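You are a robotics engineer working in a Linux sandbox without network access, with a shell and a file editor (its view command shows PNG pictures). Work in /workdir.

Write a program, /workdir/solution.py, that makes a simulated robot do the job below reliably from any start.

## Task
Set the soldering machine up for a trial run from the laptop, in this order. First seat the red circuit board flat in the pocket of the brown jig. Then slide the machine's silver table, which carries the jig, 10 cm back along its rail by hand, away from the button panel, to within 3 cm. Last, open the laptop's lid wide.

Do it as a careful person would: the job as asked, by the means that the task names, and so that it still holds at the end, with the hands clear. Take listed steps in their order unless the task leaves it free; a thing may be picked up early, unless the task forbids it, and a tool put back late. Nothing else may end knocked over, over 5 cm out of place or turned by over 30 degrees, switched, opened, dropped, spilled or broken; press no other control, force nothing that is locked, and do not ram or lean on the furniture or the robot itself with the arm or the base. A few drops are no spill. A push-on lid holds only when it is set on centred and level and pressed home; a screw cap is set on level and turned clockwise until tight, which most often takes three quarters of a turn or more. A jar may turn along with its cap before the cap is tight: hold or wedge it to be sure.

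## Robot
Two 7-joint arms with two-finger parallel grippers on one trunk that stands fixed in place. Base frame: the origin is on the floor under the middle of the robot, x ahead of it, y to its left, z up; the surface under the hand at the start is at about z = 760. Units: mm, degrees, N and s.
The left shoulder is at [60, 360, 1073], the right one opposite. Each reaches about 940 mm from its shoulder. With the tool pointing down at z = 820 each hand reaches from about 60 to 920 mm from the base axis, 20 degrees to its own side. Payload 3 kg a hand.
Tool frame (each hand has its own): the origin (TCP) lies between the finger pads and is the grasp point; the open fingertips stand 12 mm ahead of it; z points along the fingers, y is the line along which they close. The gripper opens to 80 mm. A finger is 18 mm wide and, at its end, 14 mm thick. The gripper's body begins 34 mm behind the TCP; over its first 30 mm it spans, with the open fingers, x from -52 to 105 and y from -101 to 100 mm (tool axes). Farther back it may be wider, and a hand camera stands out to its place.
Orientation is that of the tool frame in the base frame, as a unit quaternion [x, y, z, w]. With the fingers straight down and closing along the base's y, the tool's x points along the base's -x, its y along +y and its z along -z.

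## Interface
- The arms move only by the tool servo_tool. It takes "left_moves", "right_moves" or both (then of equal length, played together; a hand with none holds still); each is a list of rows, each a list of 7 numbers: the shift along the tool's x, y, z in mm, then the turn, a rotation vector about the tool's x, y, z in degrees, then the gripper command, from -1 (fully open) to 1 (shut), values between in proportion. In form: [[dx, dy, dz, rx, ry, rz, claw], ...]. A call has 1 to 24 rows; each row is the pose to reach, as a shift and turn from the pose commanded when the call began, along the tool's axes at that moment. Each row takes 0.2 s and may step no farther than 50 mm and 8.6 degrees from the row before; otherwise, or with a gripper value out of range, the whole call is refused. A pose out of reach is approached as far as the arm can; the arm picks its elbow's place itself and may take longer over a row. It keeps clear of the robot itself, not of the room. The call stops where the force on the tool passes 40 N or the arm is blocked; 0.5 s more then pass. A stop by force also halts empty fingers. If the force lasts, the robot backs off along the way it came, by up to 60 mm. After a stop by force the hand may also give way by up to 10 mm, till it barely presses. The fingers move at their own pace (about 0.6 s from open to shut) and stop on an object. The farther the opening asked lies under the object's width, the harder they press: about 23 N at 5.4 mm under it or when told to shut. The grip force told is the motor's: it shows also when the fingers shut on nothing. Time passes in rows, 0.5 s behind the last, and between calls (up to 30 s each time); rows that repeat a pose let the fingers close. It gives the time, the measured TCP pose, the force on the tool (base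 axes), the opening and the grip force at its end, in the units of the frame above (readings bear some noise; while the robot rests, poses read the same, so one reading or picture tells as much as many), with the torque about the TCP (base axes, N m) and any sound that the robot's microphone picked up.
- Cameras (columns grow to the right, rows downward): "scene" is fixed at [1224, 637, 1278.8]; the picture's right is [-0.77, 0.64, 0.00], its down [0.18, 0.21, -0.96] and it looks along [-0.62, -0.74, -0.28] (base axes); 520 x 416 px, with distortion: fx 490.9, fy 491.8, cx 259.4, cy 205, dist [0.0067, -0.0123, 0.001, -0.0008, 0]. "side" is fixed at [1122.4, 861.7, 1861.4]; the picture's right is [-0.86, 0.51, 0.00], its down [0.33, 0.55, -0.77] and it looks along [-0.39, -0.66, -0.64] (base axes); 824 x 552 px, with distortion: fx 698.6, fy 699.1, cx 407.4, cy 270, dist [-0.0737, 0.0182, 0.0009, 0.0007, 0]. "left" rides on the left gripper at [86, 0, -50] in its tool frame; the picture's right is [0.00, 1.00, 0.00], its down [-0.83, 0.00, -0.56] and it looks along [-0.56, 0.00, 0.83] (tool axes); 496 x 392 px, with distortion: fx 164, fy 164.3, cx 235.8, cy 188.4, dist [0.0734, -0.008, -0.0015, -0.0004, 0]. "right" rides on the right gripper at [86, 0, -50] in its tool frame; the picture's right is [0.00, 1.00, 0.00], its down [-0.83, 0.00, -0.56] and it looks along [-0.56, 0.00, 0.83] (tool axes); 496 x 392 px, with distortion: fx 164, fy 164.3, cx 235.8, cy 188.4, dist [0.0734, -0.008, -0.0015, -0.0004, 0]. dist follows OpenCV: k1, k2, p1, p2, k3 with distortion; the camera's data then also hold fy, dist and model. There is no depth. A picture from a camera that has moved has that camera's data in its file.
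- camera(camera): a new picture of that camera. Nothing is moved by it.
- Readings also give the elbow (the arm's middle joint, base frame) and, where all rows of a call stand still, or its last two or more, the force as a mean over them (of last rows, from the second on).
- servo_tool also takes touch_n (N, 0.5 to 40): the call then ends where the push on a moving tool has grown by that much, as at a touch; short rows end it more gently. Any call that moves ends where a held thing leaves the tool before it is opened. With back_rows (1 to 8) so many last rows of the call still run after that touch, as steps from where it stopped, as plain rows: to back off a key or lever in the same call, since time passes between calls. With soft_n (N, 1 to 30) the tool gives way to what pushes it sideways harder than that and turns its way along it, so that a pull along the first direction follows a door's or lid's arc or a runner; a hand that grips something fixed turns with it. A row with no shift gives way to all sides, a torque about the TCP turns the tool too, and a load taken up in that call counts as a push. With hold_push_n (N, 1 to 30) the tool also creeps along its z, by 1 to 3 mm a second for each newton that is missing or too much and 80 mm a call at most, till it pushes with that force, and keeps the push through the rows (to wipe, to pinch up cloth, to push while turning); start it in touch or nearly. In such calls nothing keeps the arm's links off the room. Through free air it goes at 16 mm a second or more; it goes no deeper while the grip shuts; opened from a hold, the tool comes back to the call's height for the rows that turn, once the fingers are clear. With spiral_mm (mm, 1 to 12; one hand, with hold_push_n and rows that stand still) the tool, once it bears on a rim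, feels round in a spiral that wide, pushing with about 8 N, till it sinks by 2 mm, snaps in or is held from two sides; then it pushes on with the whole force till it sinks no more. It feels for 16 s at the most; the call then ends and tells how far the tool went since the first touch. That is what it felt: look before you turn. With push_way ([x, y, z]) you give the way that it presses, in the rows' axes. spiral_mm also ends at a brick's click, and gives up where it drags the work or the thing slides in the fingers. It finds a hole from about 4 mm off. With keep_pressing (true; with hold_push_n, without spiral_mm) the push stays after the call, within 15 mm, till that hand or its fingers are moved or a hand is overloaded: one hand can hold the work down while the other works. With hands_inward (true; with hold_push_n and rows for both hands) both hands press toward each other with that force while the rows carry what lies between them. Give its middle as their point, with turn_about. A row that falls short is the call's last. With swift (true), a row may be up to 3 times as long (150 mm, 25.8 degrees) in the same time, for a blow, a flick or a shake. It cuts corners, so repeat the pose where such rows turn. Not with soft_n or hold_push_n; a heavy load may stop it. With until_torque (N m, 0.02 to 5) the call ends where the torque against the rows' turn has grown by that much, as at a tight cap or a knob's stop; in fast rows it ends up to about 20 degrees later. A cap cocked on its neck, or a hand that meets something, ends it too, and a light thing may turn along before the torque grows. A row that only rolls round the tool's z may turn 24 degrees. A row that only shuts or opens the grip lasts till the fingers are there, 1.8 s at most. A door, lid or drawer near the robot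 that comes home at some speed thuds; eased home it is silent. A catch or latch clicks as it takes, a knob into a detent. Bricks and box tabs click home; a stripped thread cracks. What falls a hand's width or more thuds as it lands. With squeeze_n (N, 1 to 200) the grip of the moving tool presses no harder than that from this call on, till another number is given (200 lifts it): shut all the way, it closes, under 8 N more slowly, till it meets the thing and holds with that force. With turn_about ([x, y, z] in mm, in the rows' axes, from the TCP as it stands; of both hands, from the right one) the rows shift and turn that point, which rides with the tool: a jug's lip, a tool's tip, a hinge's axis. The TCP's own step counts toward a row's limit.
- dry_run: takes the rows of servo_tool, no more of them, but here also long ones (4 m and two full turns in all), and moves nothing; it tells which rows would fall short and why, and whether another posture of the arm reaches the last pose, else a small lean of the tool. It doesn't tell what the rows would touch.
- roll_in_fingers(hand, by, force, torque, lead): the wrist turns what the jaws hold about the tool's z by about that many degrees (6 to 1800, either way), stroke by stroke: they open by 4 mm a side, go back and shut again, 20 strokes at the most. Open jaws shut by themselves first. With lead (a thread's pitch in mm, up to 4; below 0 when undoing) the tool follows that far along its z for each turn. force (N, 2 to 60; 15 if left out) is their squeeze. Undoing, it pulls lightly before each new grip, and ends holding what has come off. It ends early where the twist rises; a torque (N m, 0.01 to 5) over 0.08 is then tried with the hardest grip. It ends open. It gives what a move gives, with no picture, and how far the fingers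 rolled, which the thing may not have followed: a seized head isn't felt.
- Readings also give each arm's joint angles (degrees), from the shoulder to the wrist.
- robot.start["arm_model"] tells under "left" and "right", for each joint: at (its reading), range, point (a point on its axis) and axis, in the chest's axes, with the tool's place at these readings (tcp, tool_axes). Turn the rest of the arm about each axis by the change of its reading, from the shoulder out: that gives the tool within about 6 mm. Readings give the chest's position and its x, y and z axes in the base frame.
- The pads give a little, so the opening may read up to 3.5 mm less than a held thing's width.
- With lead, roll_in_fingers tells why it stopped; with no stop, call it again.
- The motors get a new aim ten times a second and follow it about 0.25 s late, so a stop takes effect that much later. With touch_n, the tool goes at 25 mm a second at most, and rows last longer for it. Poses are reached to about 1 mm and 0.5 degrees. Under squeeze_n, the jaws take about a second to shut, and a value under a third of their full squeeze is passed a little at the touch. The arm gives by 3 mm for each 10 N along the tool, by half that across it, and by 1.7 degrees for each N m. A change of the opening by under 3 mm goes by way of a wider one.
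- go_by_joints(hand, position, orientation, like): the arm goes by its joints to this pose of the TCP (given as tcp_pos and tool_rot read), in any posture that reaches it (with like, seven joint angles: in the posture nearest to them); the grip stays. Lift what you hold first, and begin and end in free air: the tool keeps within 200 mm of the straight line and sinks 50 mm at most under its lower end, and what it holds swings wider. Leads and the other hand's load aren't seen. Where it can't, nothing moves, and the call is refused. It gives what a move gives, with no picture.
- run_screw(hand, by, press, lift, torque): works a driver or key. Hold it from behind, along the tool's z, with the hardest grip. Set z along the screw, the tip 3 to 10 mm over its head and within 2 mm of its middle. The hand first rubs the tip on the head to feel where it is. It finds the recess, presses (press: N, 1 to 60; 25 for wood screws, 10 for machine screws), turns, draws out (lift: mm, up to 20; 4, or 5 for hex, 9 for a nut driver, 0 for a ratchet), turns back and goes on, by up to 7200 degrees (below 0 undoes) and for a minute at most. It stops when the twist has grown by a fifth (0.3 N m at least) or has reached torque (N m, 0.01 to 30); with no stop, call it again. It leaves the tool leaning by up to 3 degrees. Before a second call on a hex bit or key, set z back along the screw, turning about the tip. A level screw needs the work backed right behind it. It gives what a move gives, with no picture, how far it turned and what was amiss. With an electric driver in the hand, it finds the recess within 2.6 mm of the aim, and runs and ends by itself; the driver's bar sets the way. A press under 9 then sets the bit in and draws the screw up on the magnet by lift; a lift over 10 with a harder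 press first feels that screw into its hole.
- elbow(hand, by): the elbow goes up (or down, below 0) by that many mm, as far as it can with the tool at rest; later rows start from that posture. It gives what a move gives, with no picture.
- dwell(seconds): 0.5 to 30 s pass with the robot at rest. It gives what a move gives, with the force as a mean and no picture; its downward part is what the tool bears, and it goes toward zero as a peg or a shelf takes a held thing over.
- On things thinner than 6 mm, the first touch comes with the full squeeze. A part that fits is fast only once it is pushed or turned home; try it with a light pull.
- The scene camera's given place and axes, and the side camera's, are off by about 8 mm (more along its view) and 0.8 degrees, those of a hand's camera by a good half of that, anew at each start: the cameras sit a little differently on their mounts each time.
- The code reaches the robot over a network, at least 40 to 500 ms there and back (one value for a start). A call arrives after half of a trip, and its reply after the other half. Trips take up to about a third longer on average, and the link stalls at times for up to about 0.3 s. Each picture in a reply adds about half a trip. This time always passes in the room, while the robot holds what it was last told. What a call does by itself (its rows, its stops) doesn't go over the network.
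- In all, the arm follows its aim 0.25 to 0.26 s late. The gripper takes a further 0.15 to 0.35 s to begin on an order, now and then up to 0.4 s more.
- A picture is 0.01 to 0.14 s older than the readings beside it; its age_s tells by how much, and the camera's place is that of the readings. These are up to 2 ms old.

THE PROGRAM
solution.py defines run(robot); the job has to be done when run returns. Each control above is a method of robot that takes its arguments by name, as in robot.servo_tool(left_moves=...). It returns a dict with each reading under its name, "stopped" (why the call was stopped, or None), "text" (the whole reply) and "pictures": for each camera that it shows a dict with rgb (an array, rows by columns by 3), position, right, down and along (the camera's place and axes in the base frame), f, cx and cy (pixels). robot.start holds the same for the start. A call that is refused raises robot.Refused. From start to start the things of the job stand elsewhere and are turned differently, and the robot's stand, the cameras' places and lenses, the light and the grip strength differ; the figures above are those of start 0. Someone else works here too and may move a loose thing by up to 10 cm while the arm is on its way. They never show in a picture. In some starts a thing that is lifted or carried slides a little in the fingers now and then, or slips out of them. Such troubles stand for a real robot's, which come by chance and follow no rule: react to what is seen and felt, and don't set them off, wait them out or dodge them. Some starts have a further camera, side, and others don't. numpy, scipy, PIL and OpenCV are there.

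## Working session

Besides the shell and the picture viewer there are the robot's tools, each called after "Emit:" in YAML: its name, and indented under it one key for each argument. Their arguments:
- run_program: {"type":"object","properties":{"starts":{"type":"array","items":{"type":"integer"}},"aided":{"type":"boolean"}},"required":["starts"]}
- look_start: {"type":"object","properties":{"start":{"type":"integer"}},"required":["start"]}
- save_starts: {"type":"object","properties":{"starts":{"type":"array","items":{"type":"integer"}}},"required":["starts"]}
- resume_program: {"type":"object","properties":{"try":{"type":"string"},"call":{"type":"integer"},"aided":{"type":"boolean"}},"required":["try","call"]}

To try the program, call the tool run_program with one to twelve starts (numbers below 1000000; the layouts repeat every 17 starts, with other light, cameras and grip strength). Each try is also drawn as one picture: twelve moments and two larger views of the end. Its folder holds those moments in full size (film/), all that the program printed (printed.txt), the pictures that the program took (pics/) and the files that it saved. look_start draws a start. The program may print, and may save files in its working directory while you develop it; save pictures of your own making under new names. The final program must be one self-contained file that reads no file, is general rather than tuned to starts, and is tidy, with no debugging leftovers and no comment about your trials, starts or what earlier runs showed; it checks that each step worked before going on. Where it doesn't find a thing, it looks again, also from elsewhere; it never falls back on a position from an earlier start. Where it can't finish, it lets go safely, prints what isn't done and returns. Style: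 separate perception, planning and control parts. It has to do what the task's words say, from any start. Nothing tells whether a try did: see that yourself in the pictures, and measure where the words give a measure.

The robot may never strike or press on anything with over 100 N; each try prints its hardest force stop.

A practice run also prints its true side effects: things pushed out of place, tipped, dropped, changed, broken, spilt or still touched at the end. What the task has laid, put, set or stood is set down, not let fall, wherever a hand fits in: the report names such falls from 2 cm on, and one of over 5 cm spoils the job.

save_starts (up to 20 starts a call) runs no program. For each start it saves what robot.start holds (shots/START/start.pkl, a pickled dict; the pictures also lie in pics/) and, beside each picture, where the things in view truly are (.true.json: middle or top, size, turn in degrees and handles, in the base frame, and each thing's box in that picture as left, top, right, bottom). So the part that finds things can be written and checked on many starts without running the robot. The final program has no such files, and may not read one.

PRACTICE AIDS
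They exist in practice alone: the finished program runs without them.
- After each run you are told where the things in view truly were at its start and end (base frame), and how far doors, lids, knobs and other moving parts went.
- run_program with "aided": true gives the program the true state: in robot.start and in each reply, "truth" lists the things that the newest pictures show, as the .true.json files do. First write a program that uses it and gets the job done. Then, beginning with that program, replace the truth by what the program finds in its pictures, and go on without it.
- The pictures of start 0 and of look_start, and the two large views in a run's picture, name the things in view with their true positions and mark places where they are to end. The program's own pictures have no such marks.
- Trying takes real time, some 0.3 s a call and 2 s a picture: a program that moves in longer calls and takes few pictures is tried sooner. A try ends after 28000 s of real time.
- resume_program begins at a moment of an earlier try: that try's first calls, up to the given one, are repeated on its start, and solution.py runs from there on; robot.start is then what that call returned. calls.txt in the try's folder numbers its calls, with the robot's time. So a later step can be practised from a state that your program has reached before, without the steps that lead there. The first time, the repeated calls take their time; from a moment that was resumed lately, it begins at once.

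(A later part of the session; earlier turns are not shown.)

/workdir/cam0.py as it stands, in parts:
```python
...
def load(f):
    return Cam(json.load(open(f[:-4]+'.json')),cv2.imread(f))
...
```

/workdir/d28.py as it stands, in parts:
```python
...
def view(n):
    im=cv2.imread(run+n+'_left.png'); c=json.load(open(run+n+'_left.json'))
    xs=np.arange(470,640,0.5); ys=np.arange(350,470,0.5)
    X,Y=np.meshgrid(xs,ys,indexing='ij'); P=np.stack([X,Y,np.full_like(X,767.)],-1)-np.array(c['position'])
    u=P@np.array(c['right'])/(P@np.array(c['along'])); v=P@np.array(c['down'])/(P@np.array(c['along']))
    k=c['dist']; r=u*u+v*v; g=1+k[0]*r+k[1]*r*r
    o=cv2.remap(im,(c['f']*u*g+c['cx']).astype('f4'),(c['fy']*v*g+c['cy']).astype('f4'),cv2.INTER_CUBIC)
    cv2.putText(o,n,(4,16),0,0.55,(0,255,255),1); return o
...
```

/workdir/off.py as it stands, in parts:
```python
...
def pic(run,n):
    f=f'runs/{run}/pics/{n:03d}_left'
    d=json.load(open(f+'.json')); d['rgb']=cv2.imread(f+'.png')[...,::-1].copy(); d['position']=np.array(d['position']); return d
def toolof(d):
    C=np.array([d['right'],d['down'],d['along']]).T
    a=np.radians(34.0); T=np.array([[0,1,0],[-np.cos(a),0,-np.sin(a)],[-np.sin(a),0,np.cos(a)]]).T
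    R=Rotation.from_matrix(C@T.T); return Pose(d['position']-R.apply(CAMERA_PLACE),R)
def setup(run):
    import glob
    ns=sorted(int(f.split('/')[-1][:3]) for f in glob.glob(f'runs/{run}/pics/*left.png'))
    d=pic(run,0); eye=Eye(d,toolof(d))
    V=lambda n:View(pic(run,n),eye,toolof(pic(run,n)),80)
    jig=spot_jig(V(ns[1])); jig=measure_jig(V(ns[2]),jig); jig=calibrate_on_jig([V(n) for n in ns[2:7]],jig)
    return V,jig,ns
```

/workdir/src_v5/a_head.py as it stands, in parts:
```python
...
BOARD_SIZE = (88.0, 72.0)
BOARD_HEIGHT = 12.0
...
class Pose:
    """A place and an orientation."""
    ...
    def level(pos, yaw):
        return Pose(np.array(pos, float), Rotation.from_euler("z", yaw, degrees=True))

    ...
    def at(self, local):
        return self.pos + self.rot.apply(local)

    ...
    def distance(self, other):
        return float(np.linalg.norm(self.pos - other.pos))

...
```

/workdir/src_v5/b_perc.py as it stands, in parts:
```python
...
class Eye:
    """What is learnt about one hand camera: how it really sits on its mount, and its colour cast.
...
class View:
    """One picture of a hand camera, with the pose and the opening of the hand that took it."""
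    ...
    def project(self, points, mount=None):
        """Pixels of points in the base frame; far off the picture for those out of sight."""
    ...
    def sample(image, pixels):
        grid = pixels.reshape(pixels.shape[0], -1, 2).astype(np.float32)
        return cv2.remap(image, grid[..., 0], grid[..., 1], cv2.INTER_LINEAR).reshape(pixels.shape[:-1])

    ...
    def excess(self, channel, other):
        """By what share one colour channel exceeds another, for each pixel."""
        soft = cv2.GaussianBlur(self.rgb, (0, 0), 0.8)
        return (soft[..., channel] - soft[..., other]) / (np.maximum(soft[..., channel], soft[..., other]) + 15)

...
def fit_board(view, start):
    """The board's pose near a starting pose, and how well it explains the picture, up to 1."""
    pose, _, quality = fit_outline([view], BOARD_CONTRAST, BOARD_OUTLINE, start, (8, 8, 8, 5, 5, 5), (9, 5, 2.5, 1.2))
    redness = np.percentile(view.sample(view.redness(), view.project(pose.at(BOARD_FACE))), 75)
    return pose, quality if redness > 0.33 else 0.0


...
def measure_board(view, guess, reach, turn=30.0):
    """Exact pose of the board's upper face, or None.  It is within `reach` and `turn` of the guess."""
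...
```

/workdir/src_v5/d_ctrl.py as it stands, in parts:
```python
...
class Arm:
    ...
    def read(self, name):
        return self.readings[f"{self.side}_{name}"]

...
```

```bash
cd /workdir && sed -n 476,1075p solution.py
```

```text
# Planning
# ======================================================================================

SHOULDERS = {"left": np.array([60.0, 360.0]), "right": np.array([60.0, -360.0])}
PANEL_FRONT = -97.0
STOP_BUTTON_SIDE = -240.0
STOP_BUTTON_LENGTH = 20.0
GRIP_DEPTH = 7.0
FINGER_PLAY = 4.0
CARRY_HEIGHT = 36.0
LOW_CARRY_Z = BENCH_Z + 90.0
FRONT_SPOT = np.array([-205.0, 0.0, 0.0])
LEANING_SLOPE = 0.08
FINGER_STAGGER = 28.0
TABLE_TRAVEL = 100.0
TABLE_EDGE_DEPTH = JIG_HEIGHT + 6.0
LID_GOAL = 127.0
LID_WIDE = 117.0
LID_CATCH_SIDE = -100.0
LID_CATCH_LEAN = 15.0
LID_CATCH_ANGLE = 5.5
LID_CATCH_FORCES = (11.0, 12.0, 13.0, 13.0, 13.0)
LID_FIRST_LIFT = 34.0
LID_HOOK_DEPTH = 13.0
LOWER_PAD_TIP = np.array([0.0, FULL_GAP / 2, FINGERTIP])


def hand_turn(lean=0.0, roll=0.0):
    """Fingers down in a thing's frame, then leant towards its x and rolled about their own length."""
    return Rotation.from_euler("YZ", (180.0 - lean, roll), degrees=True)


def hand_at(frame, place, yaw=0.0, lean=0.0, roll=0.0, point=(0.0, 0.0, 0.0)):
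    """The tool pose that puts a point of the tool at a place in a thing's frame."""
    turn = Rotation.from_euler("z", yaw, degrees=True) * hand_turn(lean, roll)
    return frame * Pose(np.array(place, float) - turn.apply(point), turn)


def hand_down(x, y, z, yaw=0.0):
    return hand_at(Pose.level((x, y, z), yaw), (0, 0, 0))


REST = {"left": hand_down(480, 330, 1150), "right": hand_down(540, -480, 1180)}
HANDOVER = hand_at(Pose.level((420, 0, 970), -90), (0, 0, 0), lean=90)
JIG_LOOKOUTS = [hand_down(560, y, 1180) for y in (240, 100, 400, -50)]
BOARD_LOOKOUTS = [hand_down(x, y, 1090) for x, y in ((300, 0), (460, 200), (380, -140), (620, 220), (760, 220),
                                                     (520, 400), (560, -40))]
LAPTOP_LOOKOUTS = [hand_down(x, y, 1120) for x, y in ((620, -280), (620, -420), (560, -150), (480, -330))]


def calibration_poses(jig):
    """Views of the jig that differ enough in orientation to tell how the camera is mounted."""
    return [hand_at(jig, (10, 10, 50), yaw=45), hand_at(jig, (0, 0, 78), lean=20),
            hand_at(jig, (10, -10, 50), yaw=-45), hand_at(jig, (10, 0, 45))]


def lookouts_past_board(jig):
    """Poses from which a jig that has been moved is not hidden by the board in the hand."""
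    return [hand_at(jig, place) for place in ((45, 0, 110), (115, 0, 110), (-25, 0, 110))]


def for_wrist(board, side):
    """The board's pose with its x in the half circle that this side's wrist turns to with ease."""
    heading = np.degrees(np.arctan2(*(board.pos[:2] - SHOULDERS[side])[::-1]))
    return facing(board, min(0.0, heading + 5.0) if side == "left" else max(0.0, heading - 5.0))


def turning_forwards(tool, goal):
    """The way to a goal.  A wide turn of the hand goes by its forward pose, so the wrist is not wound up."""
    return [hand_down(*tool.pos), goal] if tool.angle(goal) > 150 else [goal]


def over_board(board, height, along=0.0, across=0.0, lean=0.0):
    """Open fingers at both long edges of the board, their tips `height` short of its upper face."""
    return hand_at(board, (along, across, 0), lean=lean, point=(0, 0, FINGERTIP + height))


def body_is_clear(tool, machine):
    """Whether the gripper's body keeps off the things on the bench and off the machine's panel.

    `machine` is the pose of the jig on the table at its front stop.
    """
    corners = tool.at(BODY_CORNERS)
    low, high = machine.inverse().at(corners).min(0), machine.inverse().at(corners).max(0)
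    at_stop_button = low[1] < STOP_BUTTON_SIDE and high[0] > PANEL_FRONT - STOP_BUTTON_LENGTH
    at_panel = (high[0] > PANEL_FRONT or at_stop_button) and low[2] < 5 - JIG_HEIGHT
    return corners[:, 2].min() > BENCH_Z + 22 and not at_panel


def can_rest_at(board, machine):
    """Whether something could bear the board there: the bench or a tray, the table or the jig."""
    lowest = board.at(BOARD_CORNERS)[:, 2].min()
    behind_panel = machine.inverse().at(board.pos)[0] - PANEL_FRONT
    on_bench = behind_panel < 20 and -20 < lowest - BENCH_Z < 50
    return on_bench or (behind_panel > -20 and -45 < lowest - machine.pos[2] < 35)


def viewpoint(board, height, machine):
    """A pose with the fingers down, `height` above the board's highest corner, from which to see it.

    For a board on the bench, the whole hand stays in front of the panel.
    """
    top = Pose.level((*board.pos[:2], board.at(BOARD_CORNERS)[:, 2].max()), board.yaw)
    if top.pos[2] > machine.pos[2] - 45:
        return over_board(top.at_height(max(top.pos[2], machine.pos[2] - 10)), height)
    poses = [over_board(top, height)]
    poses += [over_board(Pose.level(top.pos, machine.yaw), height, -back) for back in range(0, 120, 20)]
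    return next((pose for pose in poses if body_is_clear(pose.at_height(LOW_CARRY_Z), machine)), poses[-1])


def grips(board, machine):
    """Ways to grip the board, as arguments of over_board, the best first."""
    uphill = 1 if board.axis(0)[2] > 0 else -1
    places = [(0, 0), (20 * uphill, 0), (0, 2.5), (0, -2.5), (-20 * uphill, 0), (32 * uphill, 0), (-32 * uphill, 0)]
    upright = float(np.degrees(np.arcsin(board.axis(0)[2])))
    leans = (0.0, -upright / 2, -upright, 12 - upright, -12 - upright)
    for along, across in places:
        for lean in leans:
            if body_is_clear(over_board(board, -GRIP_DEPTH, along, across, lean), machine):
                yield along, across, lean
                break


def grip_depth(held):
    """How far the fingertips reach beyond the board's upper face, for its pose in the tool frame."""
    tips = [(side * FINGER_WIDTH / 2, 0, FINGERTIP) for side in (-0.6, 0.6)]
    return -held.inverse().at(tips)[:, 2].min()


def carry_route(tool, held, jig, machine):
    """Low over the bench to the machine's front, up, and in over the jig."""
    over_jig = to_seat(tool, tool * held, jig, CARRY_HEIGHT)
    front = to_seat(tool, tool * held, machine.shifted(machine.rot.apply(FRONT_SPOT)), CARRY_HEIGHT)
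    if machine.inverse().at(tool.pos)[0] > FRONT_SPOT[0]:
        return [tool.at_height(max(tool.pos[2], over_jig.pos[2])), over_jig]
    return [tool.at_height(LOW_CARRY_Z), front.at_height(LOW_CARRY_Z), front, over_jig]


def off_the_panel(board, machine):
    """The shift and the turn that bring a board near the panel towards where it can be gripped."""
    way = (machine.at(FRONT_SPOT) - board.pos) * (1, 1, 0)
    return way * min(1.0, 25.0 / np.linalg.norm(way)), -seat_error(board, machine).yaw


def off_the_obstacle(board, torque):
    """The same for a board at a thing: downhill if it leans on it, else away from the finger that met it."""
    slope = board.axis(1)[2]
    side = slope if abs(slope) > LEANING_SLOPE else board.axis(0) @ torque
    return -18.0 * np.sign(side) * board.levelled().axis(1), 0.0


def dragging_stroke(board, machine, shift, turn):
    """First and last pose of fingertips that drag the board, turning it as far as the panel leaves room."""
    for back, share in ((0, 0.5), (20, 0.5), (20, 0.3), (20, 0.15), (20, 0), (30, 0), (40, 0)):
        spot = Pose.level(board.pos - back * machine.axis(0), machine.yaw)
        first, last = (hand_at(spot, (0, 0, 0), side * share * turn, point=(0, 0, FINGERTIP)) for side in (-1, 1))
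        if body_is_clear(first, machine) and body_is_clear(last.shifted(shift), machine):
            break
    return first, last.shifted(shift)


def other_face(board):
    return board * Pose(-BOARD_THICKNESS * UP, Rotation.from_euler("x", 180, degrees=True))


def second_grip(board, first):
    """Where the other hand can grip the board beside the fingers of the first."""
    along = board.inverse().at(first.pos)[0]
    return over_board(board, -GRIP_DEPTH, along - np.copysign(FINGER_STAGGER, along))


def to_seat(tool, board, jig, height):
    """The tool pose that brings the board over the pocket, level, its top `height` above the rim."""
    return jig.shifted(height * UP) * board.inverse() * tool


def seat_error(board, jig):
    """The board's pose in the jig's frame."""
    return facing(jig.inverse() * board, 0.0)


def corner_miss(error):
    """How far the board's worst corner is from its place in the pocket, seen from above."""
    return float(np.abs(error.at(BOARD_CORNERS) - BOARD_CORNERS)[:, :2].max())


def is_seated(error):
    return corner_miss(error) < 4.0 and error.tilt < 1.5 and error.pos[2] < 2.2


def coaxing_stroke(board, jig):
    """For fingertips on a board that hangs in the jig: over the pocket, and round in a small circle.

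    A board on the rim is held at its middle.  One that is wedged, with its parts on the ledge and an
    edge sunk below it, is levered level by one fingertip on its highest edge.
    Gives the first touch, the path and the opening.
    """
    spot, opening = (0.0, 0.0), 25.0
    if board.tilt > 4.0:
        edge = max((BOARD_CORNERS + np.roll(BOARD_CORNERS, 1, 0)) / 2, key=lambda point: board.at(point)[2])
        board = board.levelled().at_height(board.at(edge)[2])
        spot, opening = (edge[0], edge[1] + np.sign(edge[1]) * FINGER_THICKNESS / 2), 0.0
    contact = over_board(board, 0.0, *spot)
    over = to_seat(contact, board, jig, seat_error(board, jig).pos[2])
    circle = [over.shifted(1.5 * np.array([np.cos(a), np.sin(a), 0])) for a in np.arange(9) * np.pi / 4]
    return contact, glide(contact, over, 8) + circle + [over], opening


def at_table_edge(jig, distance):
    """Shut fingertips at the height of the table's plate, at a distance in front of the jig."""
    return hand_at(jig, (-JIG_SIZE[0] / 2 - distance, 0, -TABLE_EDGE_DEPTH), lean=20,
                   point=(-FINGER_WIDTH / 2, 0, FINGERTIP))


def at_lid_edge(edge, x, z, lean=LID_CATCH_LEAN):
    """The open hand with the tip of its lower pad at (x, z) from a point on the shut lid's front edge."""
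    return hand_at(edge, (x, 0, z), lean=lean, roll=-90, point=LOWER_PAD_TIP)


def hinge_of(edge):
    return edge * Pose.level((HINGE_RADIUS, 0, -HINGE_DEPTH), 0)


def hooking_lid(edge, angle):
    """The hand that bears the lid at an angle: first on its pad, later with its tip on the bezel."""
    lean = np.interp(angle, (10, 35, 90, 130), (30, 33, 52, 62))
    lid = lid_pose(hinge_of(edge), angle)
    rim = edge.inverse().at(lid.at((-HINGE_RADIUS, 0, HINGE_DEPTH - LID_THICKNESS)))
    slope = np.radians(min(lean, 90 - angle))
    return at_lid_edge(edge, rim[0] + LID_HOOK_DEPTH * np.sin(slope), rim[2] - LID_HOOK_DEPTH * np.cos(slope), lean)


def lid_lookouts(hinge):
    return [hand_at(hinge, (-170, -190, 160), yaw=35, lean=30), hand_at(hinge, (-170, 0, 270), lean=20)]


def glide(start, goal, count):
    """So many evenly spaced poses on the straight way to the goal."""
    swing = (start.rot.inv() * goal.rot).as_rotvec()
    return [Pose(start.pos + share * (goal.pos - start.pos), start.rot * Rotation.from_rotvec(share * swing))
            for share in np.arange(1, count + 1) / count]


def interpolate(start, goals, step, turn):
    """Poses along straight lines through the goals, no more than `step` and `turn` apart."""
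    poses = []
    for goal in goals:
        poses += glide(start, goal, int(max(start.distance(goal) / step, start.angle(goal) / turn)) + 1)
        start = goal
    return poses


# ======================================================================================
# Control
# ======================================================================================

MAX_ROWS = 24
POSTURE_CHANGE_Z = BENCH_Z + 360.0


class Arm:
    """One arm with its gripper and its hand camera."""

    def __init__(self, robot, readings, side):
        self.robot, self.readings, self.side = robot, readings, side
        self.opening = FULL_GAP
        picture = readings["pictures"].get(side) or robot.camera(camera=side)["pictures"][side]
        self.eye = Eye(picture, self.pose)

    def read(self, name):
        return self.readings[f"{self.side}_{name}"]

    @property
    def pose(self):
        return Pose(np.array(self.read("tcp_pos"), float), Rotation.from_quat(self.read("tool_rot")))

    @property
    def gap(self):
        return self.read("finger_gap")

    def look(self):
        return View(self.robot.camera(camera=self.side)["pictures"][self.side], self.eye, self.pose, self.gap)

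    def _rows(self, origin, poses):
        claw = 1.0 - 2.0 * self.opening / FULL_GAP
        steps = [origin.inverse() * pose for pose in poses]
        return {f"{self.side}_moves": [[*step.pos.tolist(), *step.rot.as_rotvec(degrees=True).tolist(), claw]
                                       for step in steps]}

    def play(self, poses, **options):
        """Go through closely spaced poses.  True unless the arm was stopped on the way."""
        origin = self.pose
        for first in range(0, len(poses), MAX_ROWS):
            part = poses[first:first + MAX_ROWS]
            self.readings.update(self.robot.servo_tool(**self._rows(origin, part), **options))
            if self.readings["stopped"]:
                return False
            origin = part[-1]
        return True

    def move(self, *goals, step=45.0, turn=8.0, **options):
        """Go through the goals in straight lines and come to rest.  True unless stopped."""
        return self.play(interpolate(self.pose, goals, step, turn) + [goals[-1]], **options)

    def travel(self, *goals):
        """Go through free air.  Where the straight way is beyond the joints, change the posture high up."""
        goal = goals[-1]
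        if not self.move(*goals):
            raise Failure(f"the {self.side} arm was stopped: {self.readings['stopped']}")
        if not self.is_at(goal):
            self.move(goal)
        if not self.is_at(goal):
            high = goal.at_height(max(goal.pos[2], POSTURE_CHANGE_Z))
            self.rise_to(high.pos[2])
            with contextlib.suppress(self.robot.Refused):
                self.readings.update(self.robot.go_by_joints(hand=self.side, position=high.pos.tolist(),
                                                             orientation=high.rot.as_quat().tolist()))
            self.move(goal)
        return self.is_at(goal)

    def is_at(self, goal):
        return self.pose.distance(goal) < 6.0 and self.pose.angle(goal) < 3.0

    def feel(self, goal, force=2.5, step=3.0):
        """Go slowly towards the goal.  True if something was touched on the way."""
        return not self.move(goal, step=step, turn=2.0, touch_n=force)

    def shift(self, vector, step=20.0):
        return self.move(self.pose.shifted(vector), step=step)

    def rise_to(self, height):
        if self.pose.pos[2] < height:
            self.shift((height - self.pose.pos[2]) * UP, step=40.0)

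    def press(self, poses, way, force):
        """Go through the poses while pushing in a direction with a steady force."""
        return self.play(poses, hold_push_n=force, push_way=self.pose.rot.inv().apply(way).tolist())

    def set_opening(self, opening):
        self.opening = opening
        self.play([self.pose])


# ======================================================================================
# The job
# ======================================================================================

ATTEMPTS = 14


class BoardLost(Exception):
    """The board is not where it was, or not in the fingers: it has to be found anew."""


def holds_board(arm):
    return arm.opening == 0.0 and PARTS_WIDTH - 4.0 < arm.gap < BOARD_SIZE[1] + 2.0


def let_go(arm):
    """Open the hand, first setting down what it holds, and draw it clear."""
    if holds_board(arm):
        arm.feel(arm.pose.at_height(BENCH_Z), step=2.5)
    arm.set_opening(FULL_GAP)
    arm.feel(arm.pose.backed(50), force=8.0, step=5.0)


def park(arm):
    if not arm.is_at(REST[arm.side]):
        arm.set_opening(FULL_GAP)
        arm.travel(arm.pose.backed(70), REST[arm.side])


def find_jig(arm):
    """Find the jig, and calibrate the hand's camera on it."""
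    for lookout in JIG_LOOKOUTS:
        arm.travel(lookout)
        jig = spot_jig(arm.look())
        if jig is None:
            continue
        arm.travel(hand_at(jig, (-10, 0, 100)))
        views = [arm.look()]
        jig = measure_jig(views[0], jig)
        if jig is not None:
            for pose in calibration_poses(jig):
                arm.travel(pose)
                views.append(arm.look())
            jig = calibrate_on_jig(views, jig)
        if jig is not None:
            return jig
        arm.rise_to(lookout.pos[2])
    raise Failure("the jig was not found")


def find_board(arm, machine, lookouts):
    """Find the board and hover over it."""
    heights = (BENCH_Z, machine.pos[2] - JIG_HEIGHT, machine.pos[2])
    for lookout in lookouts:
        arm.rise_to(machine.pos[2] + 60)
        arm.travel(lookout)
        centres = [np.array([*lookout.pos[:2], height + BOARD_HEIGHT]) for height in heights]
        rough = search_board(arm.look(), centres, 440, lambda pose: can_rest_at(pose, machine))
        board = rough and close_in_on_board(arm, rough, machine)
        if board:
            return board
    raise Failure("the red board was not found")


def close_in_on_board(arm, board, machine):
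    """Come down over the board in stages, looking each time, until it lies still under the fingers."""
    far, near = 110.0, 22.0
    height = far
    for _ in range(8):
        board = for_wrist(board, arm.side)
        goal = viewpoint(board, height, machine)
        if np.linalg.norm((goal.pos - arm.pose.pos)[:2]) > 25 or goal.angle(arm.pose) > 20:
            arm.rise_to(goal.pos[2] + 30)
            arm.travel(*turning_forwards(arm.pose, goal.at_height(arm.pose.pos[2])))
        arm.travel(goal)
        seen = measure_board(arm.look(), board, 145, 180)
        seen = seen if seen and can_rest_at(seen, machine) else None
        if seen and height == near and seen.distance(board) < 6 and seen.angle(board) < 4:
            return seen
        if not seen and height == far:
            break
        board, height = (seen, near) if seen else (board, far)
    return None


def drag_board(arm, contact, path, opening):
    """Press both fingertips on the board at `contact`, and draw it along a path by friction."""
    arm.set_opening(opening)
    arm.travel(contact.shifted(18 * UP))
    arm.feel(contact.shifted(-5 * UP))
    rise = arm.pose.pos[2] - contact.pos[2]
    arm.press([pose.shifted(rise * UP) for pose in [contact] * 4 + path], -UP, 6.0)
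    arm.shift(18 * UP)
    arm.set_opening(FULL_GAP)


def reach_round_board(arm, board, machine, wrong_way_up):
    """Bring the open fingers down on both sides of the board.  Gives the board's pose as seen then.

    If the panel, or a thing under one finger, bars every grip, the board is dragged away from it.
    One that is the wrong way up is taken by its parts, which hide its edges from so low a view.
    """
    width, top = (PARTS_WIDTH, PARTS_HEIGHT) if wrong_way_up else (BOARD_SIZE[1], 0.0)
    arm.opening = width + 2 * FINGER_PLAY
    shift, turn = off_the_panel(board, machine)
    for grip in grips(board, machine):
        high, above, down = (over_board(board, top + height, *grip) for height in (25.0, 5.0, -GRIP_DEPTH))
        if arm.pose.angle(above) > 3 or arm.pose.distance(above) > 25:
            arm.feel(high, step=5.0)
        if arm.feel(above, step=5.0) or arm.feel(above) or arm.feel(down):
            arm.press([arm.pose] * 5, arm.pose.axis(2), 3.0)
        seen = board if wrong_way_up else measure_board(arm.look(), board, 12)
        if seen is None or seen.distance(board) > 4:
            raise BoardLost
        if top + grip_depth(arm.pose.inverse() * seen) > GRIP_DEPTH / 2:
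            return seen
        shift, turn = off_the_obstacle(board, arm.read("torque"))
        arm.move(arm.pose.backed(8))
    first, last = dragging_stroke(board, machine, shift, turn)
    arm.travel(arm.pose.at_height(first.pos[2] + 40), first.shifted(40 * UP))
    drag_board(arm, first, glide(first, last, 20), 48.0)
    raise BoardLost


def carry(arm, *goals, step=40.0):
    arrived = holds_board(arm) and arm.move(*goals, step=step)
    if not holds_board(arm):
        raise BoardLost
    if not arrived:
        raise Failure(f"the board could not be carried: {arm.readings['stopped']}")


def pick_board(arm, board, machine, wrong_way_up):
    """Grip the board across its width and lift it.  Gives its pose in the tool frame."""
    board = reach_round_board(arm, board, machine, wrong_way_up)
    held = arm.pose.inverse() * board
    arm.set_opening(0.0)
    carry(arm, arm.pose.shifted(30 * UP), step=15.0)
    return board_in_hand(arm.look(), held)


def turn_board_over(holder, other, held, place):
    """Pass the board to the other hand, which lays it on a free place of the bench, its other face up."""
    try:
        carry(holder, holder.pose.at_height(max(holder.pose.pos[2], HANDOVER.pos[2])), HANDOVER)
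        board = other_face(holder.pose * board_in_hand(holder.look(), held))
        grip = second_grip(board, holder.pose)
        if other.travel(grip.backed(120), grip.backed(25)) and not other.feel(grip):
            other.set_opening(0.0)
        if holds_board(other):
            holder, other, held = other, holder, other.pose.inverse() * board
        park(other)
        laid = for_wrist(place, holder.side) * held.inverse()
        carry(holder, laid.at_height(HANDOVER.pos[2]), laid.shifted(15 * UP))
        let_go(holder)
    finally:
        for arm in (other, holder):
            if not holds_board(arm):
                park(arm)


def look_past_board(arm, held):
    """One picture tells how the board sits in the fingers.  Gives that, and the view without the board."""
    if not holds_board(arm):
        raise BoardLost
    view = arm.look()
    held = board_in_hand(view, held)
    view.hide((view.tool * held).at([corner - depth * UP for corner in BOARD_CORNERS for depth in (0, 6)]))
    return held, view


def follow_jig(arm, held, jig):
    """Look from higher up for a jig that has been moved, and bring the board over it.  Gives its pose."""
    for lookout in lookouts_past_board(jig):
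        carry(arm, lookout)
        held, view = look_past_board(arm, held)
        found = measure_jig(view, jig)
        if found:
            jig = found.at_height(jig.pos[2])
            break
    over_jig = to_seat(arm.pose, arm.pose * held, jig, CARRY_HEIGHT)
    carry(arm, over_jig.at_height(arm.pose.pos[2]), over_jig)
    return jig


def lower_board(arm, jig, held):
    """Line the board up with the pocket while lowering it until the fingertips are at the rim, and let go."""
    held, view = look_past_board(arm, held)
    if not remeasure_jig(view, jig, JIG_OUTLINE, least_quality=0.35):
        jig = follow_jig(arm, held, jig)
        held, view = look_past_board(arm, held)
    jig = track_jig(view, jig)
    for clearance, tolerance in ((10.0, 1.2), (2.0, 0.55)):
        for _ in range(6):
            arm.feel(to_seat(arm.pose, arm.pose * held, jig, grip_depth(held) + clearance), force=4.0, step=4.0)
            held, view = look_past_board(arm, held)
            jig = track_jig(view, jig)
            error = seat_error(arm.pose * held, jig)
            if corner_miss(error) < tolerance and error.pos[2] < grip_depth(held) + clearance + 1.0:
                break
    arm.set_opening(BOARD_SIZE[1] + 3.5)
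    arm.shift(15 * UP, step=8.0)
    arm.set_opening(FULL_GAP)
    return jig


def settle_board(arm, jig):
    """Look at the jig from above, and coax a board that hangs on its rim into the pocket.

    Gives the jig's pose, and whether the board lies flat in it.
    """
    for tries_left in (3, 2, 1, 0):
        arm.rise_to(jig.pos[2] + 35)
        arm.travel(hand_at(jig, (10, 0, 50)))
        view = arm.look()
        jig = remeasure_jig(view, jig, JIG_OUTSIDE) or measure_jig(view, jig) or jig
        board = measure_board(view, jig, 16)
        if not board or corner_miss(seat_error(board, jig)) > 10:
            break
        seated = is_seated(seat_error(board, jig))
        if is_wrong_way_up(view, board):
            if seated:
                raise Failure("the board has fallen into the pocket the wrong way up")
            break
        if seated:
            return jig, True
        if tries_left:
            drag_board(arm, *coaxing_stroke(board, jig))
    return jig, False


def seat_board(arm, helper, machine):
    """Put the board into the pocket, fetching it anew whenever it is lost.  Gives the jig's pose."""
    jig, lookouts, first_place = machine, BOARD_LOOKOUTS, None
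    for _ in range(ATTEMPTS):
        board = find_board(arm, machine, lookouts)
        wrong_way_up = is_wrong_way_up(arm.look(), board)
        first_place = first_place or board.levelled().at_height(BENCH_Z + BOARD_HEIGHT)
        try:
            held = pick_board(arm, board, machine, wrong_way_up)
            if wrong_way_up:
                turn_board_over(arm, helper, held, first_place)
            else:
                carry(arm, *carry_route(arm.pose, held, jig, machine))
                jig = lower_board(arm, jig, held)
        except BoardLost:
            let_go(arm)
        lookouts = [hand_down(*arm.pose.pos[:2], 1060), *BOARD_LOOKOUTS]
        if machine.inverse().at(arm.pose.pos)[0] > PANEL_FRONT:
            jig, seated = settle_board(arm, jig)
            if seated:
                return jig
    raise Failure("the board would not go into the pocket")


def touch_table_edge(arm, machine):
    """Bring the shut fingers down in front of the table, and forward until they meet its edge."""
```

```bash
cd /workdir && cat off.py; echo ------; cat stress9.py; echo ------; cat mk.sh final.sh; echo -----; cat s10.sh; echo ----; cat stress10.py; cat ed.py; ls runs | sed 's/_.*//' | sort | uniq -c | tail -25 | tr '\n' ' '
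```

```text
import json,cv2,numpy as np,io,contextlib
src=''.join(open(f'src/{n}.py').read() for n in('a_head','b_perc','c_plan','d_ctrl','e_job'))
src='\n'.join(l for l in src.split('\n') if "print('DBG" not in l)
exec(src)
def ps(p): return 'None' if not p else '%s yaw %.1f tilt %.1f'%(np.round(p.pos,1),p.yaw,p.tilt)
np.set_printoptions(suppress=True,linewidth=200)
def pic(run,n):
    f=f'runs/{run}/pics/{n:03d}_left'
    d=json.load(open(f+'.json')); d['rgb']=cv2.imread(f+'.png')[...,::-1].copy(); d['position']=np.array(d['position']); return d
def toolof(d):
    C=np.array([d['right'],d['down'],d['along']]).T
    a=np.radians(34.0); T=np.array([[0,1,0],[-np.cos(a),0,-np.sin(a)],[-np.sin(a),0,np.cos(a)]]).T
    R=Rotation.from_matrix(C@T.T); return Pose(d['position']-R.apply(CAMERA_PLACE),R)
def setup(run):
    import glob
    ns=sorted(int(f.split('/')[-1][:3]) for f in glob.glob(f'runs/{run}/pics/*left.png'))
    d=pic(run,0); eye=Eye(d,toolof(d))
    V=lambda n:View(pic(run,n),eye,toolof(pic(run,n)),80)
    jig=spot_jig(V(ns[1])); jig=measure_jig(V(ns[2]),jig); jig=calibrate_on_jig([V(n) for n in ns[2:7]],jig)
    return V,jig,ns
------

# ---- dev only: let the board go at a random row of the route's last part, for two places of the rise
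import random as _rnd
_carry=carry; _drops=[]; ATTEMPTS=24; _N=6; _M={}
_fj=find_jig
def find_jig(arm):
    _M['m']=_fj(arm); _M['R']=_rnd.Random(int(arm.eye.gains[0]*1e7)); print('DBG STATE',_tb_(arm)); return _M['m']
def _tb_(arm):
    arm.rise_to(1060); arm.travel(hand_down(520,_M['m'].pos[1]-20,1120))
    T=arm.robot.camera(camera=arm.side).get('truth',[])
    b=[('board',t['centre'],t['yaw'],t['tilt']) for t in T if t['name']=='circuit board' and t['size'][2]==12][:1]
    return b+[(t['name'][:4],t['centre'],t['yaw'],t['tilt']) for t in T if t['name'] in('pen','blue board tray','board jig')]
def carry(arm,*goals,step=40.0):
    if len(goals)>1 and goals[-1].pos[0]>700 and len(_drops)<_N and holds_board(arm) and arm.side=='left':
        R=_M['R']; off=R.choice((0,-70))
        front=goals[-1].shifted(np.array([-205.,off,0])); goals=[arm.pose.at_height(max(LOW_CARRY_Z,arm.pose.pos[2])),front.at_height(LOW_CARRY_Z),front,goals[-1]]
        if arm.pose.pos[0]>660: goals=[arm.pose.at_height(front.pos[2]),front]+goals[1:]
        poses=interpolate(arm.pose,goals,step,8.0)+[goals[-1]]
        first=min(range(len(poses)),key=lambda i:poses[i].distance(front.at_height(LOW_CARRY_Z)))
        ok=[i for i,p in enumerate(poses) if i>=max(first,1) and p.pos[0]<700]
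        k=R.choice(ok); _drops.append(k); poses=poses[:k+3]
        if len(poses)>24: arm.play(poses[:-20]); k-=len(poses)-20; poses=poses[-20:]
        rows=arm._rows(arm.pose,poses)
        for r in rows['left_moves'][max(k-1,0):]: r[6]=-1.0
        arm.readings.update(arm.robot.servo_tool(**rows)); arm.opening=FULL_GAP
        arm.readings.update(arm.robot.dwell(seconds=1.0)); here=arm.pose
        print('DBG DROP',off,poses[k].pos.round().tolist(),_tb_(arm))
        arm.travel(here.at_height(max(here.pos[2],1020)))
        raise BoardLost
    _carry(arm,*goals,step=step)
def slide_table(arm,machine,jig): print('DBG STATE',_tb_(arm)); raise Failure('stress end')
------
cat src/[a-e]_*.py spy.py $@ > solution.py
cat src/[a-e]_*.py | grep -v "print('DBG" > solution.py
-----
for d in runs/$1_*; do echo $d; awk '/flipped/{n++} n>=1' $d/log.txt | grep "flipped\|free\|--- end\|done\|down\|hand " | cut -c1-175 | awk '/down/{n++; last=$0; next} {if(n) print "  downs",n,substr(last,9,120); n=0; print}'; done
----

# ---- dev only: lay the board the wrong way up, leaning on the tray's rim; no table, no laptop
import random as _rnd
_seat=seat_board
def _tr(arm):
    arm.rise_to(1060); arm.travel(hand_down(480,100,1130))
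    return {('board' if t['name']=='circuit board' and abs(t['centre'][2]-769)>1 else t['name']):t for t in arm.robot.camera(camera='left').get('truth',[])}
def _st(T): return [(n[:5],T[n]['centre'],T[n]['yaw'],T[n]['tilt']) for n in('board','blue board tray','pen') if n in T]
def seat_board(arm,helper,machine):
    global turn_board_over
    T=_tr(arm); c=np.array(T['blue board tray']['centre']); R=_rnd.Random(int(arm.eye.gains[0]*1e7)); ov=R.uniform(4,12); kind=R.choice('eecf'); ov=-R.uniform(19,22) if kind=='f' else ov
    if kind in 'ef': place=Pose.level((c[0]+R.uniform(-30,10),c[1]-140-36+ov,772),R.uniform(-6,6))
    else:
        a=R.uniform(25,50); place=Pose.level((c[0]-56,c[1]-140,772),-a)*Pose.level((R.uniform(-15,15),-36+ov,0),0)
    for _ in range(4):
        try:
            board=find_board(arm,machine,BOARD_LOOKOUTS)
            held=pick_board(arm,board,machine,False)
            turn_board_over(arm,helper,held,place.shifted(3*UP)); break
        except BoardLost: print('DBG lost0'); let_go(arm)
    print('DBG ---- flipped',kind,_st(_tr(arm)))
    first=board.levelled()
    _t=turn_board_over
    turn_board_over=lambda a,b,h,p:_t(a,b,h,first)
    try: return _seat(arm,helper,machine)
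    finally: print('DBG ---- end',_st(_tr(arm)))
def slide_table(arm,machine,jig): raise Failure('stress end')
def sub(f,old,new):
    s=open(f).read(); assert s.count(old)==1,(f,old,s.count(old)); open(f,'w').write(s.replace(old,new))
def between(f,a,b,new):
    s=open(f).read(); i=s.index(a); j=s.index(b,i) if b else len(s); open(f,'w').write(s[:i]+new+s[j:])
A,B,C,D,E=['src/'+n+'.py' for n in('a_head','b_perc','c_plan','d_ctrl','e_job')]
     10 023       6 024       5 025       3 026       1 027       1 028       1 029       1 030      10 031       1 032       1 033       1 034       1 035       1 036       1 037      12 038       1 039       3 040       2 041      12 042      12 043       6 044       6 045       8 046      12 047 
```

```bash
cd /workdir && sed -n 1075,1240p solution.py; cat runs/047_start264/pics/078_left.json
```

```text
    """Bring the shut fingers down in front of the table, and forward until they meet its edge."""
    arm.opening = 0.0
    for distance in (45, 70, 110, 150):
        before_edge = at_table_edge(machine, distance)
        arm.travel(before_edge.shifted(75 * UP))
        if not arm.feel(before_edge, step=5.0) and arm.feel(at_table_edge(machine, -10)):
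            return
        arm.rise_to(before_edge.pos[2] + 75)
    raise Failure("the table's edge was not felt")


def push_table(arm, machine):
    """Push the table back by its front edge, and feel for that edge again.  Gives the way it has gone."""
    touch_table_edge(arm, machine)
    start, back = arm.pose, machine.axis(0)
    for _ in range(3):
        for _ in range(2):
            if not arm.shift((TABLE_TRAVEL - (arm.pose.pos - start.pos) @ back) * back, step=6.0):
                break
        arm.shift(-15 * back)
        arm.feel(start.shifted(1.5 * TABLE_TRAVEL * back))
        way = (arm.pose.pos - start.pos) @ back
        if way > TABLE_TRAVEL - 8.0:
            break
    arm.shift(-25 * back)
    arm.shift(80 * UP, step=40.0)
    arm.opening = FULL_GAP
    return way


def refind_jig(arm, expected):
    """The jig's pose after the push, found by way of the board in it."""
    for place, reach in (((-5, 0, 60), 25), ((-50, 0, 130), 120)):
        arm.travel(hand_at(expected, place))
        view = arm.look()
        board = measure_board(view, expected, reach, 50)
        jig = remeasure_jig(view, board.levelled().at_height(expected.pos[2]) if board else expected, JIG_OUTSIDE)
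        if jig:
            return jig
    raise Failure("the jig was not found again after the push")


def slide_table(arm, machine, jig):
    """Slide the table back, and see that the jig has come along with the board still seated."""
    way = push_table(arm, machine)
    if abs(way - TABLE_TRAVEL) > 25.0:
        raise Failure(f"the table went {way:.0f} mm")
    if not settle_board(arm, refind_jig(arm, jig.shifted(way * machine.axis(0))))[1]:
        raise Failure("the board came out of its seat")


def find_laptop(arm):
    """Find the shut laptop.  Gives the point of its lid's front edge where the finger is to catch it."""
    for lookout in LAPTOP_LOOKOUTS:
        arm.travel(lookout)
        lid = measure_laptop(arm.look())
        if lid:
            arm.travel(hand_at(lid, (-LID_SIZE[0] / 2, 0, 215)))
            lid = measure_laptop(arm.look())
        if lid:
            return (lid * Pose.level((-LID_SIZE[0] / 2, LID_CATCH_SIDE, 0), 0)).at_height(BENCH_Z + LAPTOP_HEIGHT)
    raise Failure("the laptop was not found")


def feel_lid_edge(arm, edge):
    """Touch the lid's top and then its front face.  Gives the edge as felt, or None."""
    heel = LOWER_PAD_TIP + (0, FINGER_THICKNESS, 0)
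    arm.travel(at_lid_edge(edge, 35, 90), at_lid_edge(edge, 35, 45))
    if not (arm.feel(at_lid_edge(edge, 35, 14), step=5.0) or arm.feel(at_lid_edge(edge, 35, -4), step=2.5)):
        return None
    edge = edge.shifted(edge.inverse().at(arm.pose.at(heel))[2] * UP)
    in_front = at_lid_edge(edge, -28, -7)
    arm.move(at_lid_edge(edge, 30, 14), at_lid_edge(edge, -28, 14), step=20.0)
    if arm.feel(in_front, step=4.0) or arm.feel(in_front) or not arm.feel(at_lid_edge(edge, 22, -7)):
        return None
    return edge.shifted((edge.inverse().at(arm.pose.at(LOWER_PAD_TIP))[0] + 0.8) * edge.axis(0))


def catch_lid(arm, edge, force):
    """Raise the lid a little with the pad pressed on its edge.  True if the finger then gets under it."""
    arm.press([arm.pose] * 6, edge.axis(0), force)
    arm.press(glide(arm.pose, arm.pose.shifted(LID_FIRST_LIFT * UP), 18), edge.axis(0), force)
    under = hooking_lid(edge, LID_CATCH_ANGLE)
    arm.shift(-20 * edge.axis(0), step=10.0)
    arm.move(under.shifted(-26 * edge.axis(0)), step=10.0, turn=4.0)
    if arm.feel(under, force=3.0):
        arm.shift(-20 * edge.axis(0))
        return False
    return True


def swing_lid(arm, edge, start):
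    """Follow the lid's arc from an angle to the goal, and draw the hand back."""
    arc = [hooking_lid(edge, angle) for angle in np.arange(start, LID_GOAL + 1, 2.0)]
    arm.move(*arc, step=15.0, turn=4.0)
    arm.move(arm.pose.backed(130), step=20.0)


def inspect_lid(arm, edge):
    """How far the lid stands open, or None if its screen is not seen."""
    hinge = hinge_of(edge) * Pose.level((0, -LID_CATCH_SIDE, 0), 0)
    for lookout in lid_lookouts(hinge):
        arm.travel(lookout)
        angle = measure_lid_angle(arm.look(), hinge)
        if angle:
            return angle
    return None


def ease_lid_shut(arm, edge):
    """Lower a lid that has been left ajar, so that it can be found and caught as at first."""
    arm.rise_to(edge.pos[2] + 150)
    arm.travel(at_lid_edge(edge, 60, 150))
    for height, step in ((16, 5.0), (4, 1.0)):
        arm.feel(at_lid_edge(edge, 60, height), force=7.0, step=step)
    arm.shift(120 * UP, step=30.0)


def open_laptop(arm):
    """Open the lid wide: from shut, or on from where an earlier swing has left it."""
    edge = angle = None
    for force in LID_CATCH_FORCES:
        if angle:
            start = angle - 12.0
            arm.travel(hooking_lid(edge, start).backed(70))
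            arm.feel(hooking_lid(edge, start), step=5.0)
        else:
            if edge:
                ease_lid_shut(arm, edge)
            start = LID_CATCH_ANGLE
            edge = feel_lid_edge(arm, find_laptop(arm))
            if not (edge and catch_lid(arm, edge, force)):
                arm.shift(120 * UP, step=30.0)
                continue
        swing_lid(arm, edge, start)
        angle = inspect_lid(arm, edge)
        if angle and angle >= LID_WIDE:
            return
    raise Failure("the lid would not open wide")


def run(robot):
    readings = dict(robot.start)
    left, right = Arm(robot, readings, "left"), Arm(robot, readings, "right")
    undone = ["seat the board", "slide the table back", "open the laptop", "draw the hands clear"]
    try:
        right.travel(REST["right"])
        machine = find_jig(left)
        jig = seat_board(left, right, machine)
        undone.pop(0)
        slide_table(left, machine, jig)
        undone.pop(0)
        park(left)
        open_laptop(right)
        undone.pop(0)
        park(right)
        print("Done: the board is seated, the table is slid back and the laptop is open.")
    except (Failure, robot.Refused) as reason:
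        for arm in (left, right):
            let_go(arm)
        print(f"Not done: {', '.join(undone)} ({reason}).")
{"position": [516.8, 361.0, 857.6], "right": [0.0227, 0.9998, 0.002], "down": [0.8255, -0.0198, 0.564], "along": [0.5639, -0.0111, -0.8258], "f": 164.0, "cx": 235.8, "cy": 188.4, "fy": 164.3, "dist": [0.0734, -0.008, -0.0015, -0.0004, 0], "model": "radial", "age_s": 0.036}
```

```bash
cd /workdir && cat > d29.py <<'E'
import sys,glob,pickle,os
from multiprocessing import Pool
exec(open('off.py').read())
def job(run):
    out=[]
    try: V,jig,ns=setup(run)
    except Exception as e: return out
    if jig is None: return out
    last=None
    for n in ns[7:]:
        d=pic(run,n); t=toolof(d)
        if not (800<t.pos[2]<835 and t.tilt<4): last=None; continue
        if last is not None and t.distance(last)<0.5:
            v=V(n); guess=Pose.level((*t.pos[:2],772),t.yaw+180)
            b=measure_board(v,guess,145,180)
            if b: out.append((run,n,v.eye.mount,b.pos,b.rot.as_quat()))
        last=t
    return out
if __name__=='__main__':
    runs=[os.path.basename(r) for r in sorted(glob.glob('runs/0[2-4]*_start*'))]
    with Pool(os.cpu_count()) as p: res=sum(p.map(job,runs,1),[])
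    pickle.dump(res,open('hover.pkl','wb')); print(len(runs),len(res),len({r[0] for r in res}))
E
nproc; OMP_NUM_THREADS=1 timeout 570 python3 d29.py
```

```text
2
```

```bash
cd /workdir && ls -la hover.pkl; ls -d runs/0[2-4]*_start* | wc -l; for r in 020 021 022 023 024 025 026 031 038 040 042 043 046 047; do ls -d runs/${r}_* | tr '\n' ' ' | sed 's/runs\///g'; echo; done
```

```text
141
020_start200 020_start201 020_start202 020_start203 020_start204 020_start205 020_start206 020_start207 020_start208 
021_start133 021_start136 021_start138 021_start140 
022_start209 022_start210 022_start211 022_start212 022_start213 022_start214 022_start215 022_start216 022_start217 022_start218 
023_start141 023_start142 023_start143 023_start144 023_start145 023_start146 023_start147 023_start148 023_start149 023_start150 
024_start121 024_start138 024_start144 024_start149 024_start212 024_start215 
025_start153 025_start156 025_start157 025_start161 025_start168 
026_start161 026_start163 026_start166 
031_start219 031_start220 031_start221 031_start222 031_start223 031_start224 031_start225 031_start226 031_start227 031_start228 
038_start229 038_start230 038_start231 038_start232 038_start233 038_start234 038_start235 038_start236 038_start237 038_start238 038_start239 038_start240 
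040_start233 040_start236 040_start240 
042_start241 042_start242 042_start243 042_start244 042_start245 042_start246 042_start247 042_start248 042_start249 042_start250 042_start251 042_start252 
043_start100 043_start101 043_start102 043_start103 043_start104 043_start105 043_start106 043_start107 043_start108 043_start109 043_start110 043_start111 
046_start100 046_start102 046_start103 046_start105 046_start108 046_start109 046_start110 046_start111 
047_start253 047_start254 047_start255 047_start256 047_start257 047_start258 047_start259 047_start260 047_start261 047_start262 047_start263 047_start264 ls: cannot access 'hover.pkl': No such file or directory
```

```bash
cd /workdir && cat > d29.py <<'E'
import sys,glob,pickle,os
os.environ['OMP_NUM_THREADS']='1'
exec(open('off.py').read())
cv2.setNumThreads(1)
def meta(f):
    d=json.load(open(f)); d['position']=np.array(d['position']); return toolof(d)
def job(run):
    out=[]; last=None
    ns=sorted(int(f.split('/')[-1][:3]) for f in glob.glob(f'runs/{run}/pics/*left.png'))
    if not ns or ns[0]!=0: return out
    d=pic(run,0); eye=Eye(d,toolof(d)); eye.mount=np.full(6,1e-9)
    for n in ns[7:]:
        t=meta(f'runs/{run}/pics/{n:03d}_left.json')
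        if not (800<t.pos[2]<835 and t.tilt<4): last=None; continue
        if last is not None and t.distance(last)<0.5:
            v=View(pic(run,n),eye,t,80); guess=Pose.level((*t.pos[:2],t.pos[2]-34),t.yaw+180)
            b,q=fit_board(v,guess)
            if q<0.75: b=measure_board(v,guess,60,40)
            if b: out.append((run,n,b.pos,b.rot.as_quat(),t.pos[2]-34))
        last=t
    return out
runs=[os.path.basename(r) for r in sorted(glob.glob('runs/0[2-4]*_start*'))]
res=[]
for r in runs[::-1]:
    res+=job(r); pickle.dump(res,open('hover.pkl','wb'))
print(len(runs),len(res),len({r[0] for r in res}))
E
time timeout 560 python3 d29.py
```

```text
141 311 98
real	2m27.935s
user	2m21.246s
sys	0m1.665s
```

```bash
cd /workdir && cat > d30.py <<'E'
import sys,glob,pickle,os
exec(open('off.py').read())
def thin_things(view, board, dbg=None):
    span = np.arange(-90.0, 91.0)
    grid = np.stack(np.meshgrid(span, span, -BOARD_HEIGHT / 2), -1)[:, :, 0]
    pixels = view.project(board.at(grid.reshape(-1, 3))).reshape(*grid.shape[:2], 2)
    beside = (np.abs(grid[..., :2]) > np.array(BOARD_SIZE) / 2 + 5.0).any(-1)
    seen = view.sample(view.clear, pixels) > 0.99
    green = view.sample(view.excess(1, 0) + view.excess(1, 2), pixels)
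    bench = np.median(green[beside & seen])
    gb=view.sample(view.excess(1, 2), pixels)
    covered = np.uint8(beside & (~seen | (green < 0.3 * bench)|(gb<-0.1)))
    def spread(mask, width):
        return cv2.morphologyEx(mask, cv2.MORPH_OPEN, cv2.getStructuringElement(cv2.MORPH_ELLIPSE, (width, width)))
    thin = spread(covered & ~spread(covered, 17) & seen, 5)
    if dbg is not None:
        im=np.stack([view.sample(view.rgb[...,k].copy(),pixels) for k in (2,1,0)],-1).clip(0,255).astype('u1')
        m=im.copy(); m[covered>0]=(90,90,90); m[thin>0]=(0,255,255)
        dbg.append((np.hstack([im.transpose(1,0,2),m.transpose(1,0,2)]),bench))
    return grid[thin > 0]
res=pickle.load(open('hover.pkl','rb')); ims=[]; eyes={}; n0=0; benches=[]
for run,n,p,q,z in res:
    b=Pose(p,Rotation.from_quat(q))
    if z>777 or b.tilt>4: continue
    if run not in eyes:
        d=pic(run,0); eyes[run]=Eye(d,toolof(d)); eyes[run].mount=np.full(6,1e-9)
    d=pic(run,n); v=View(d,eyes[run],toolof(d),80); dbg=[]; P=thin_things(v,b,dbg); n0+=1; benches.append(dbg[0][1])
    near=P[(np.abs(P[:,0])<45)&(np.abs(P[:,1])<62)]
    if len(near):
        im=dbg[0][0].copy(); cv2.putText(im,f'{run[:3]}_{run[9:]} {n} {len(near)}',(2,12),0,0.42,(255,255,255),1); ims.append(im)
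print(n0,len(ims),np.percentile(benches,(0,5,50,95,100)).round(2))
ims=ims[:32]
while len(ims)%4: ims.append(ims[0]*0)
cv2.imwrite('v/a.png',np.vstack([np.hstack(ims[i:i+4]) for i in range(0,len(ims),4)]))
E
python3 d30.py
```

```text
199 38 [-0.05  0.18  0.23  0.28  0.29]
```

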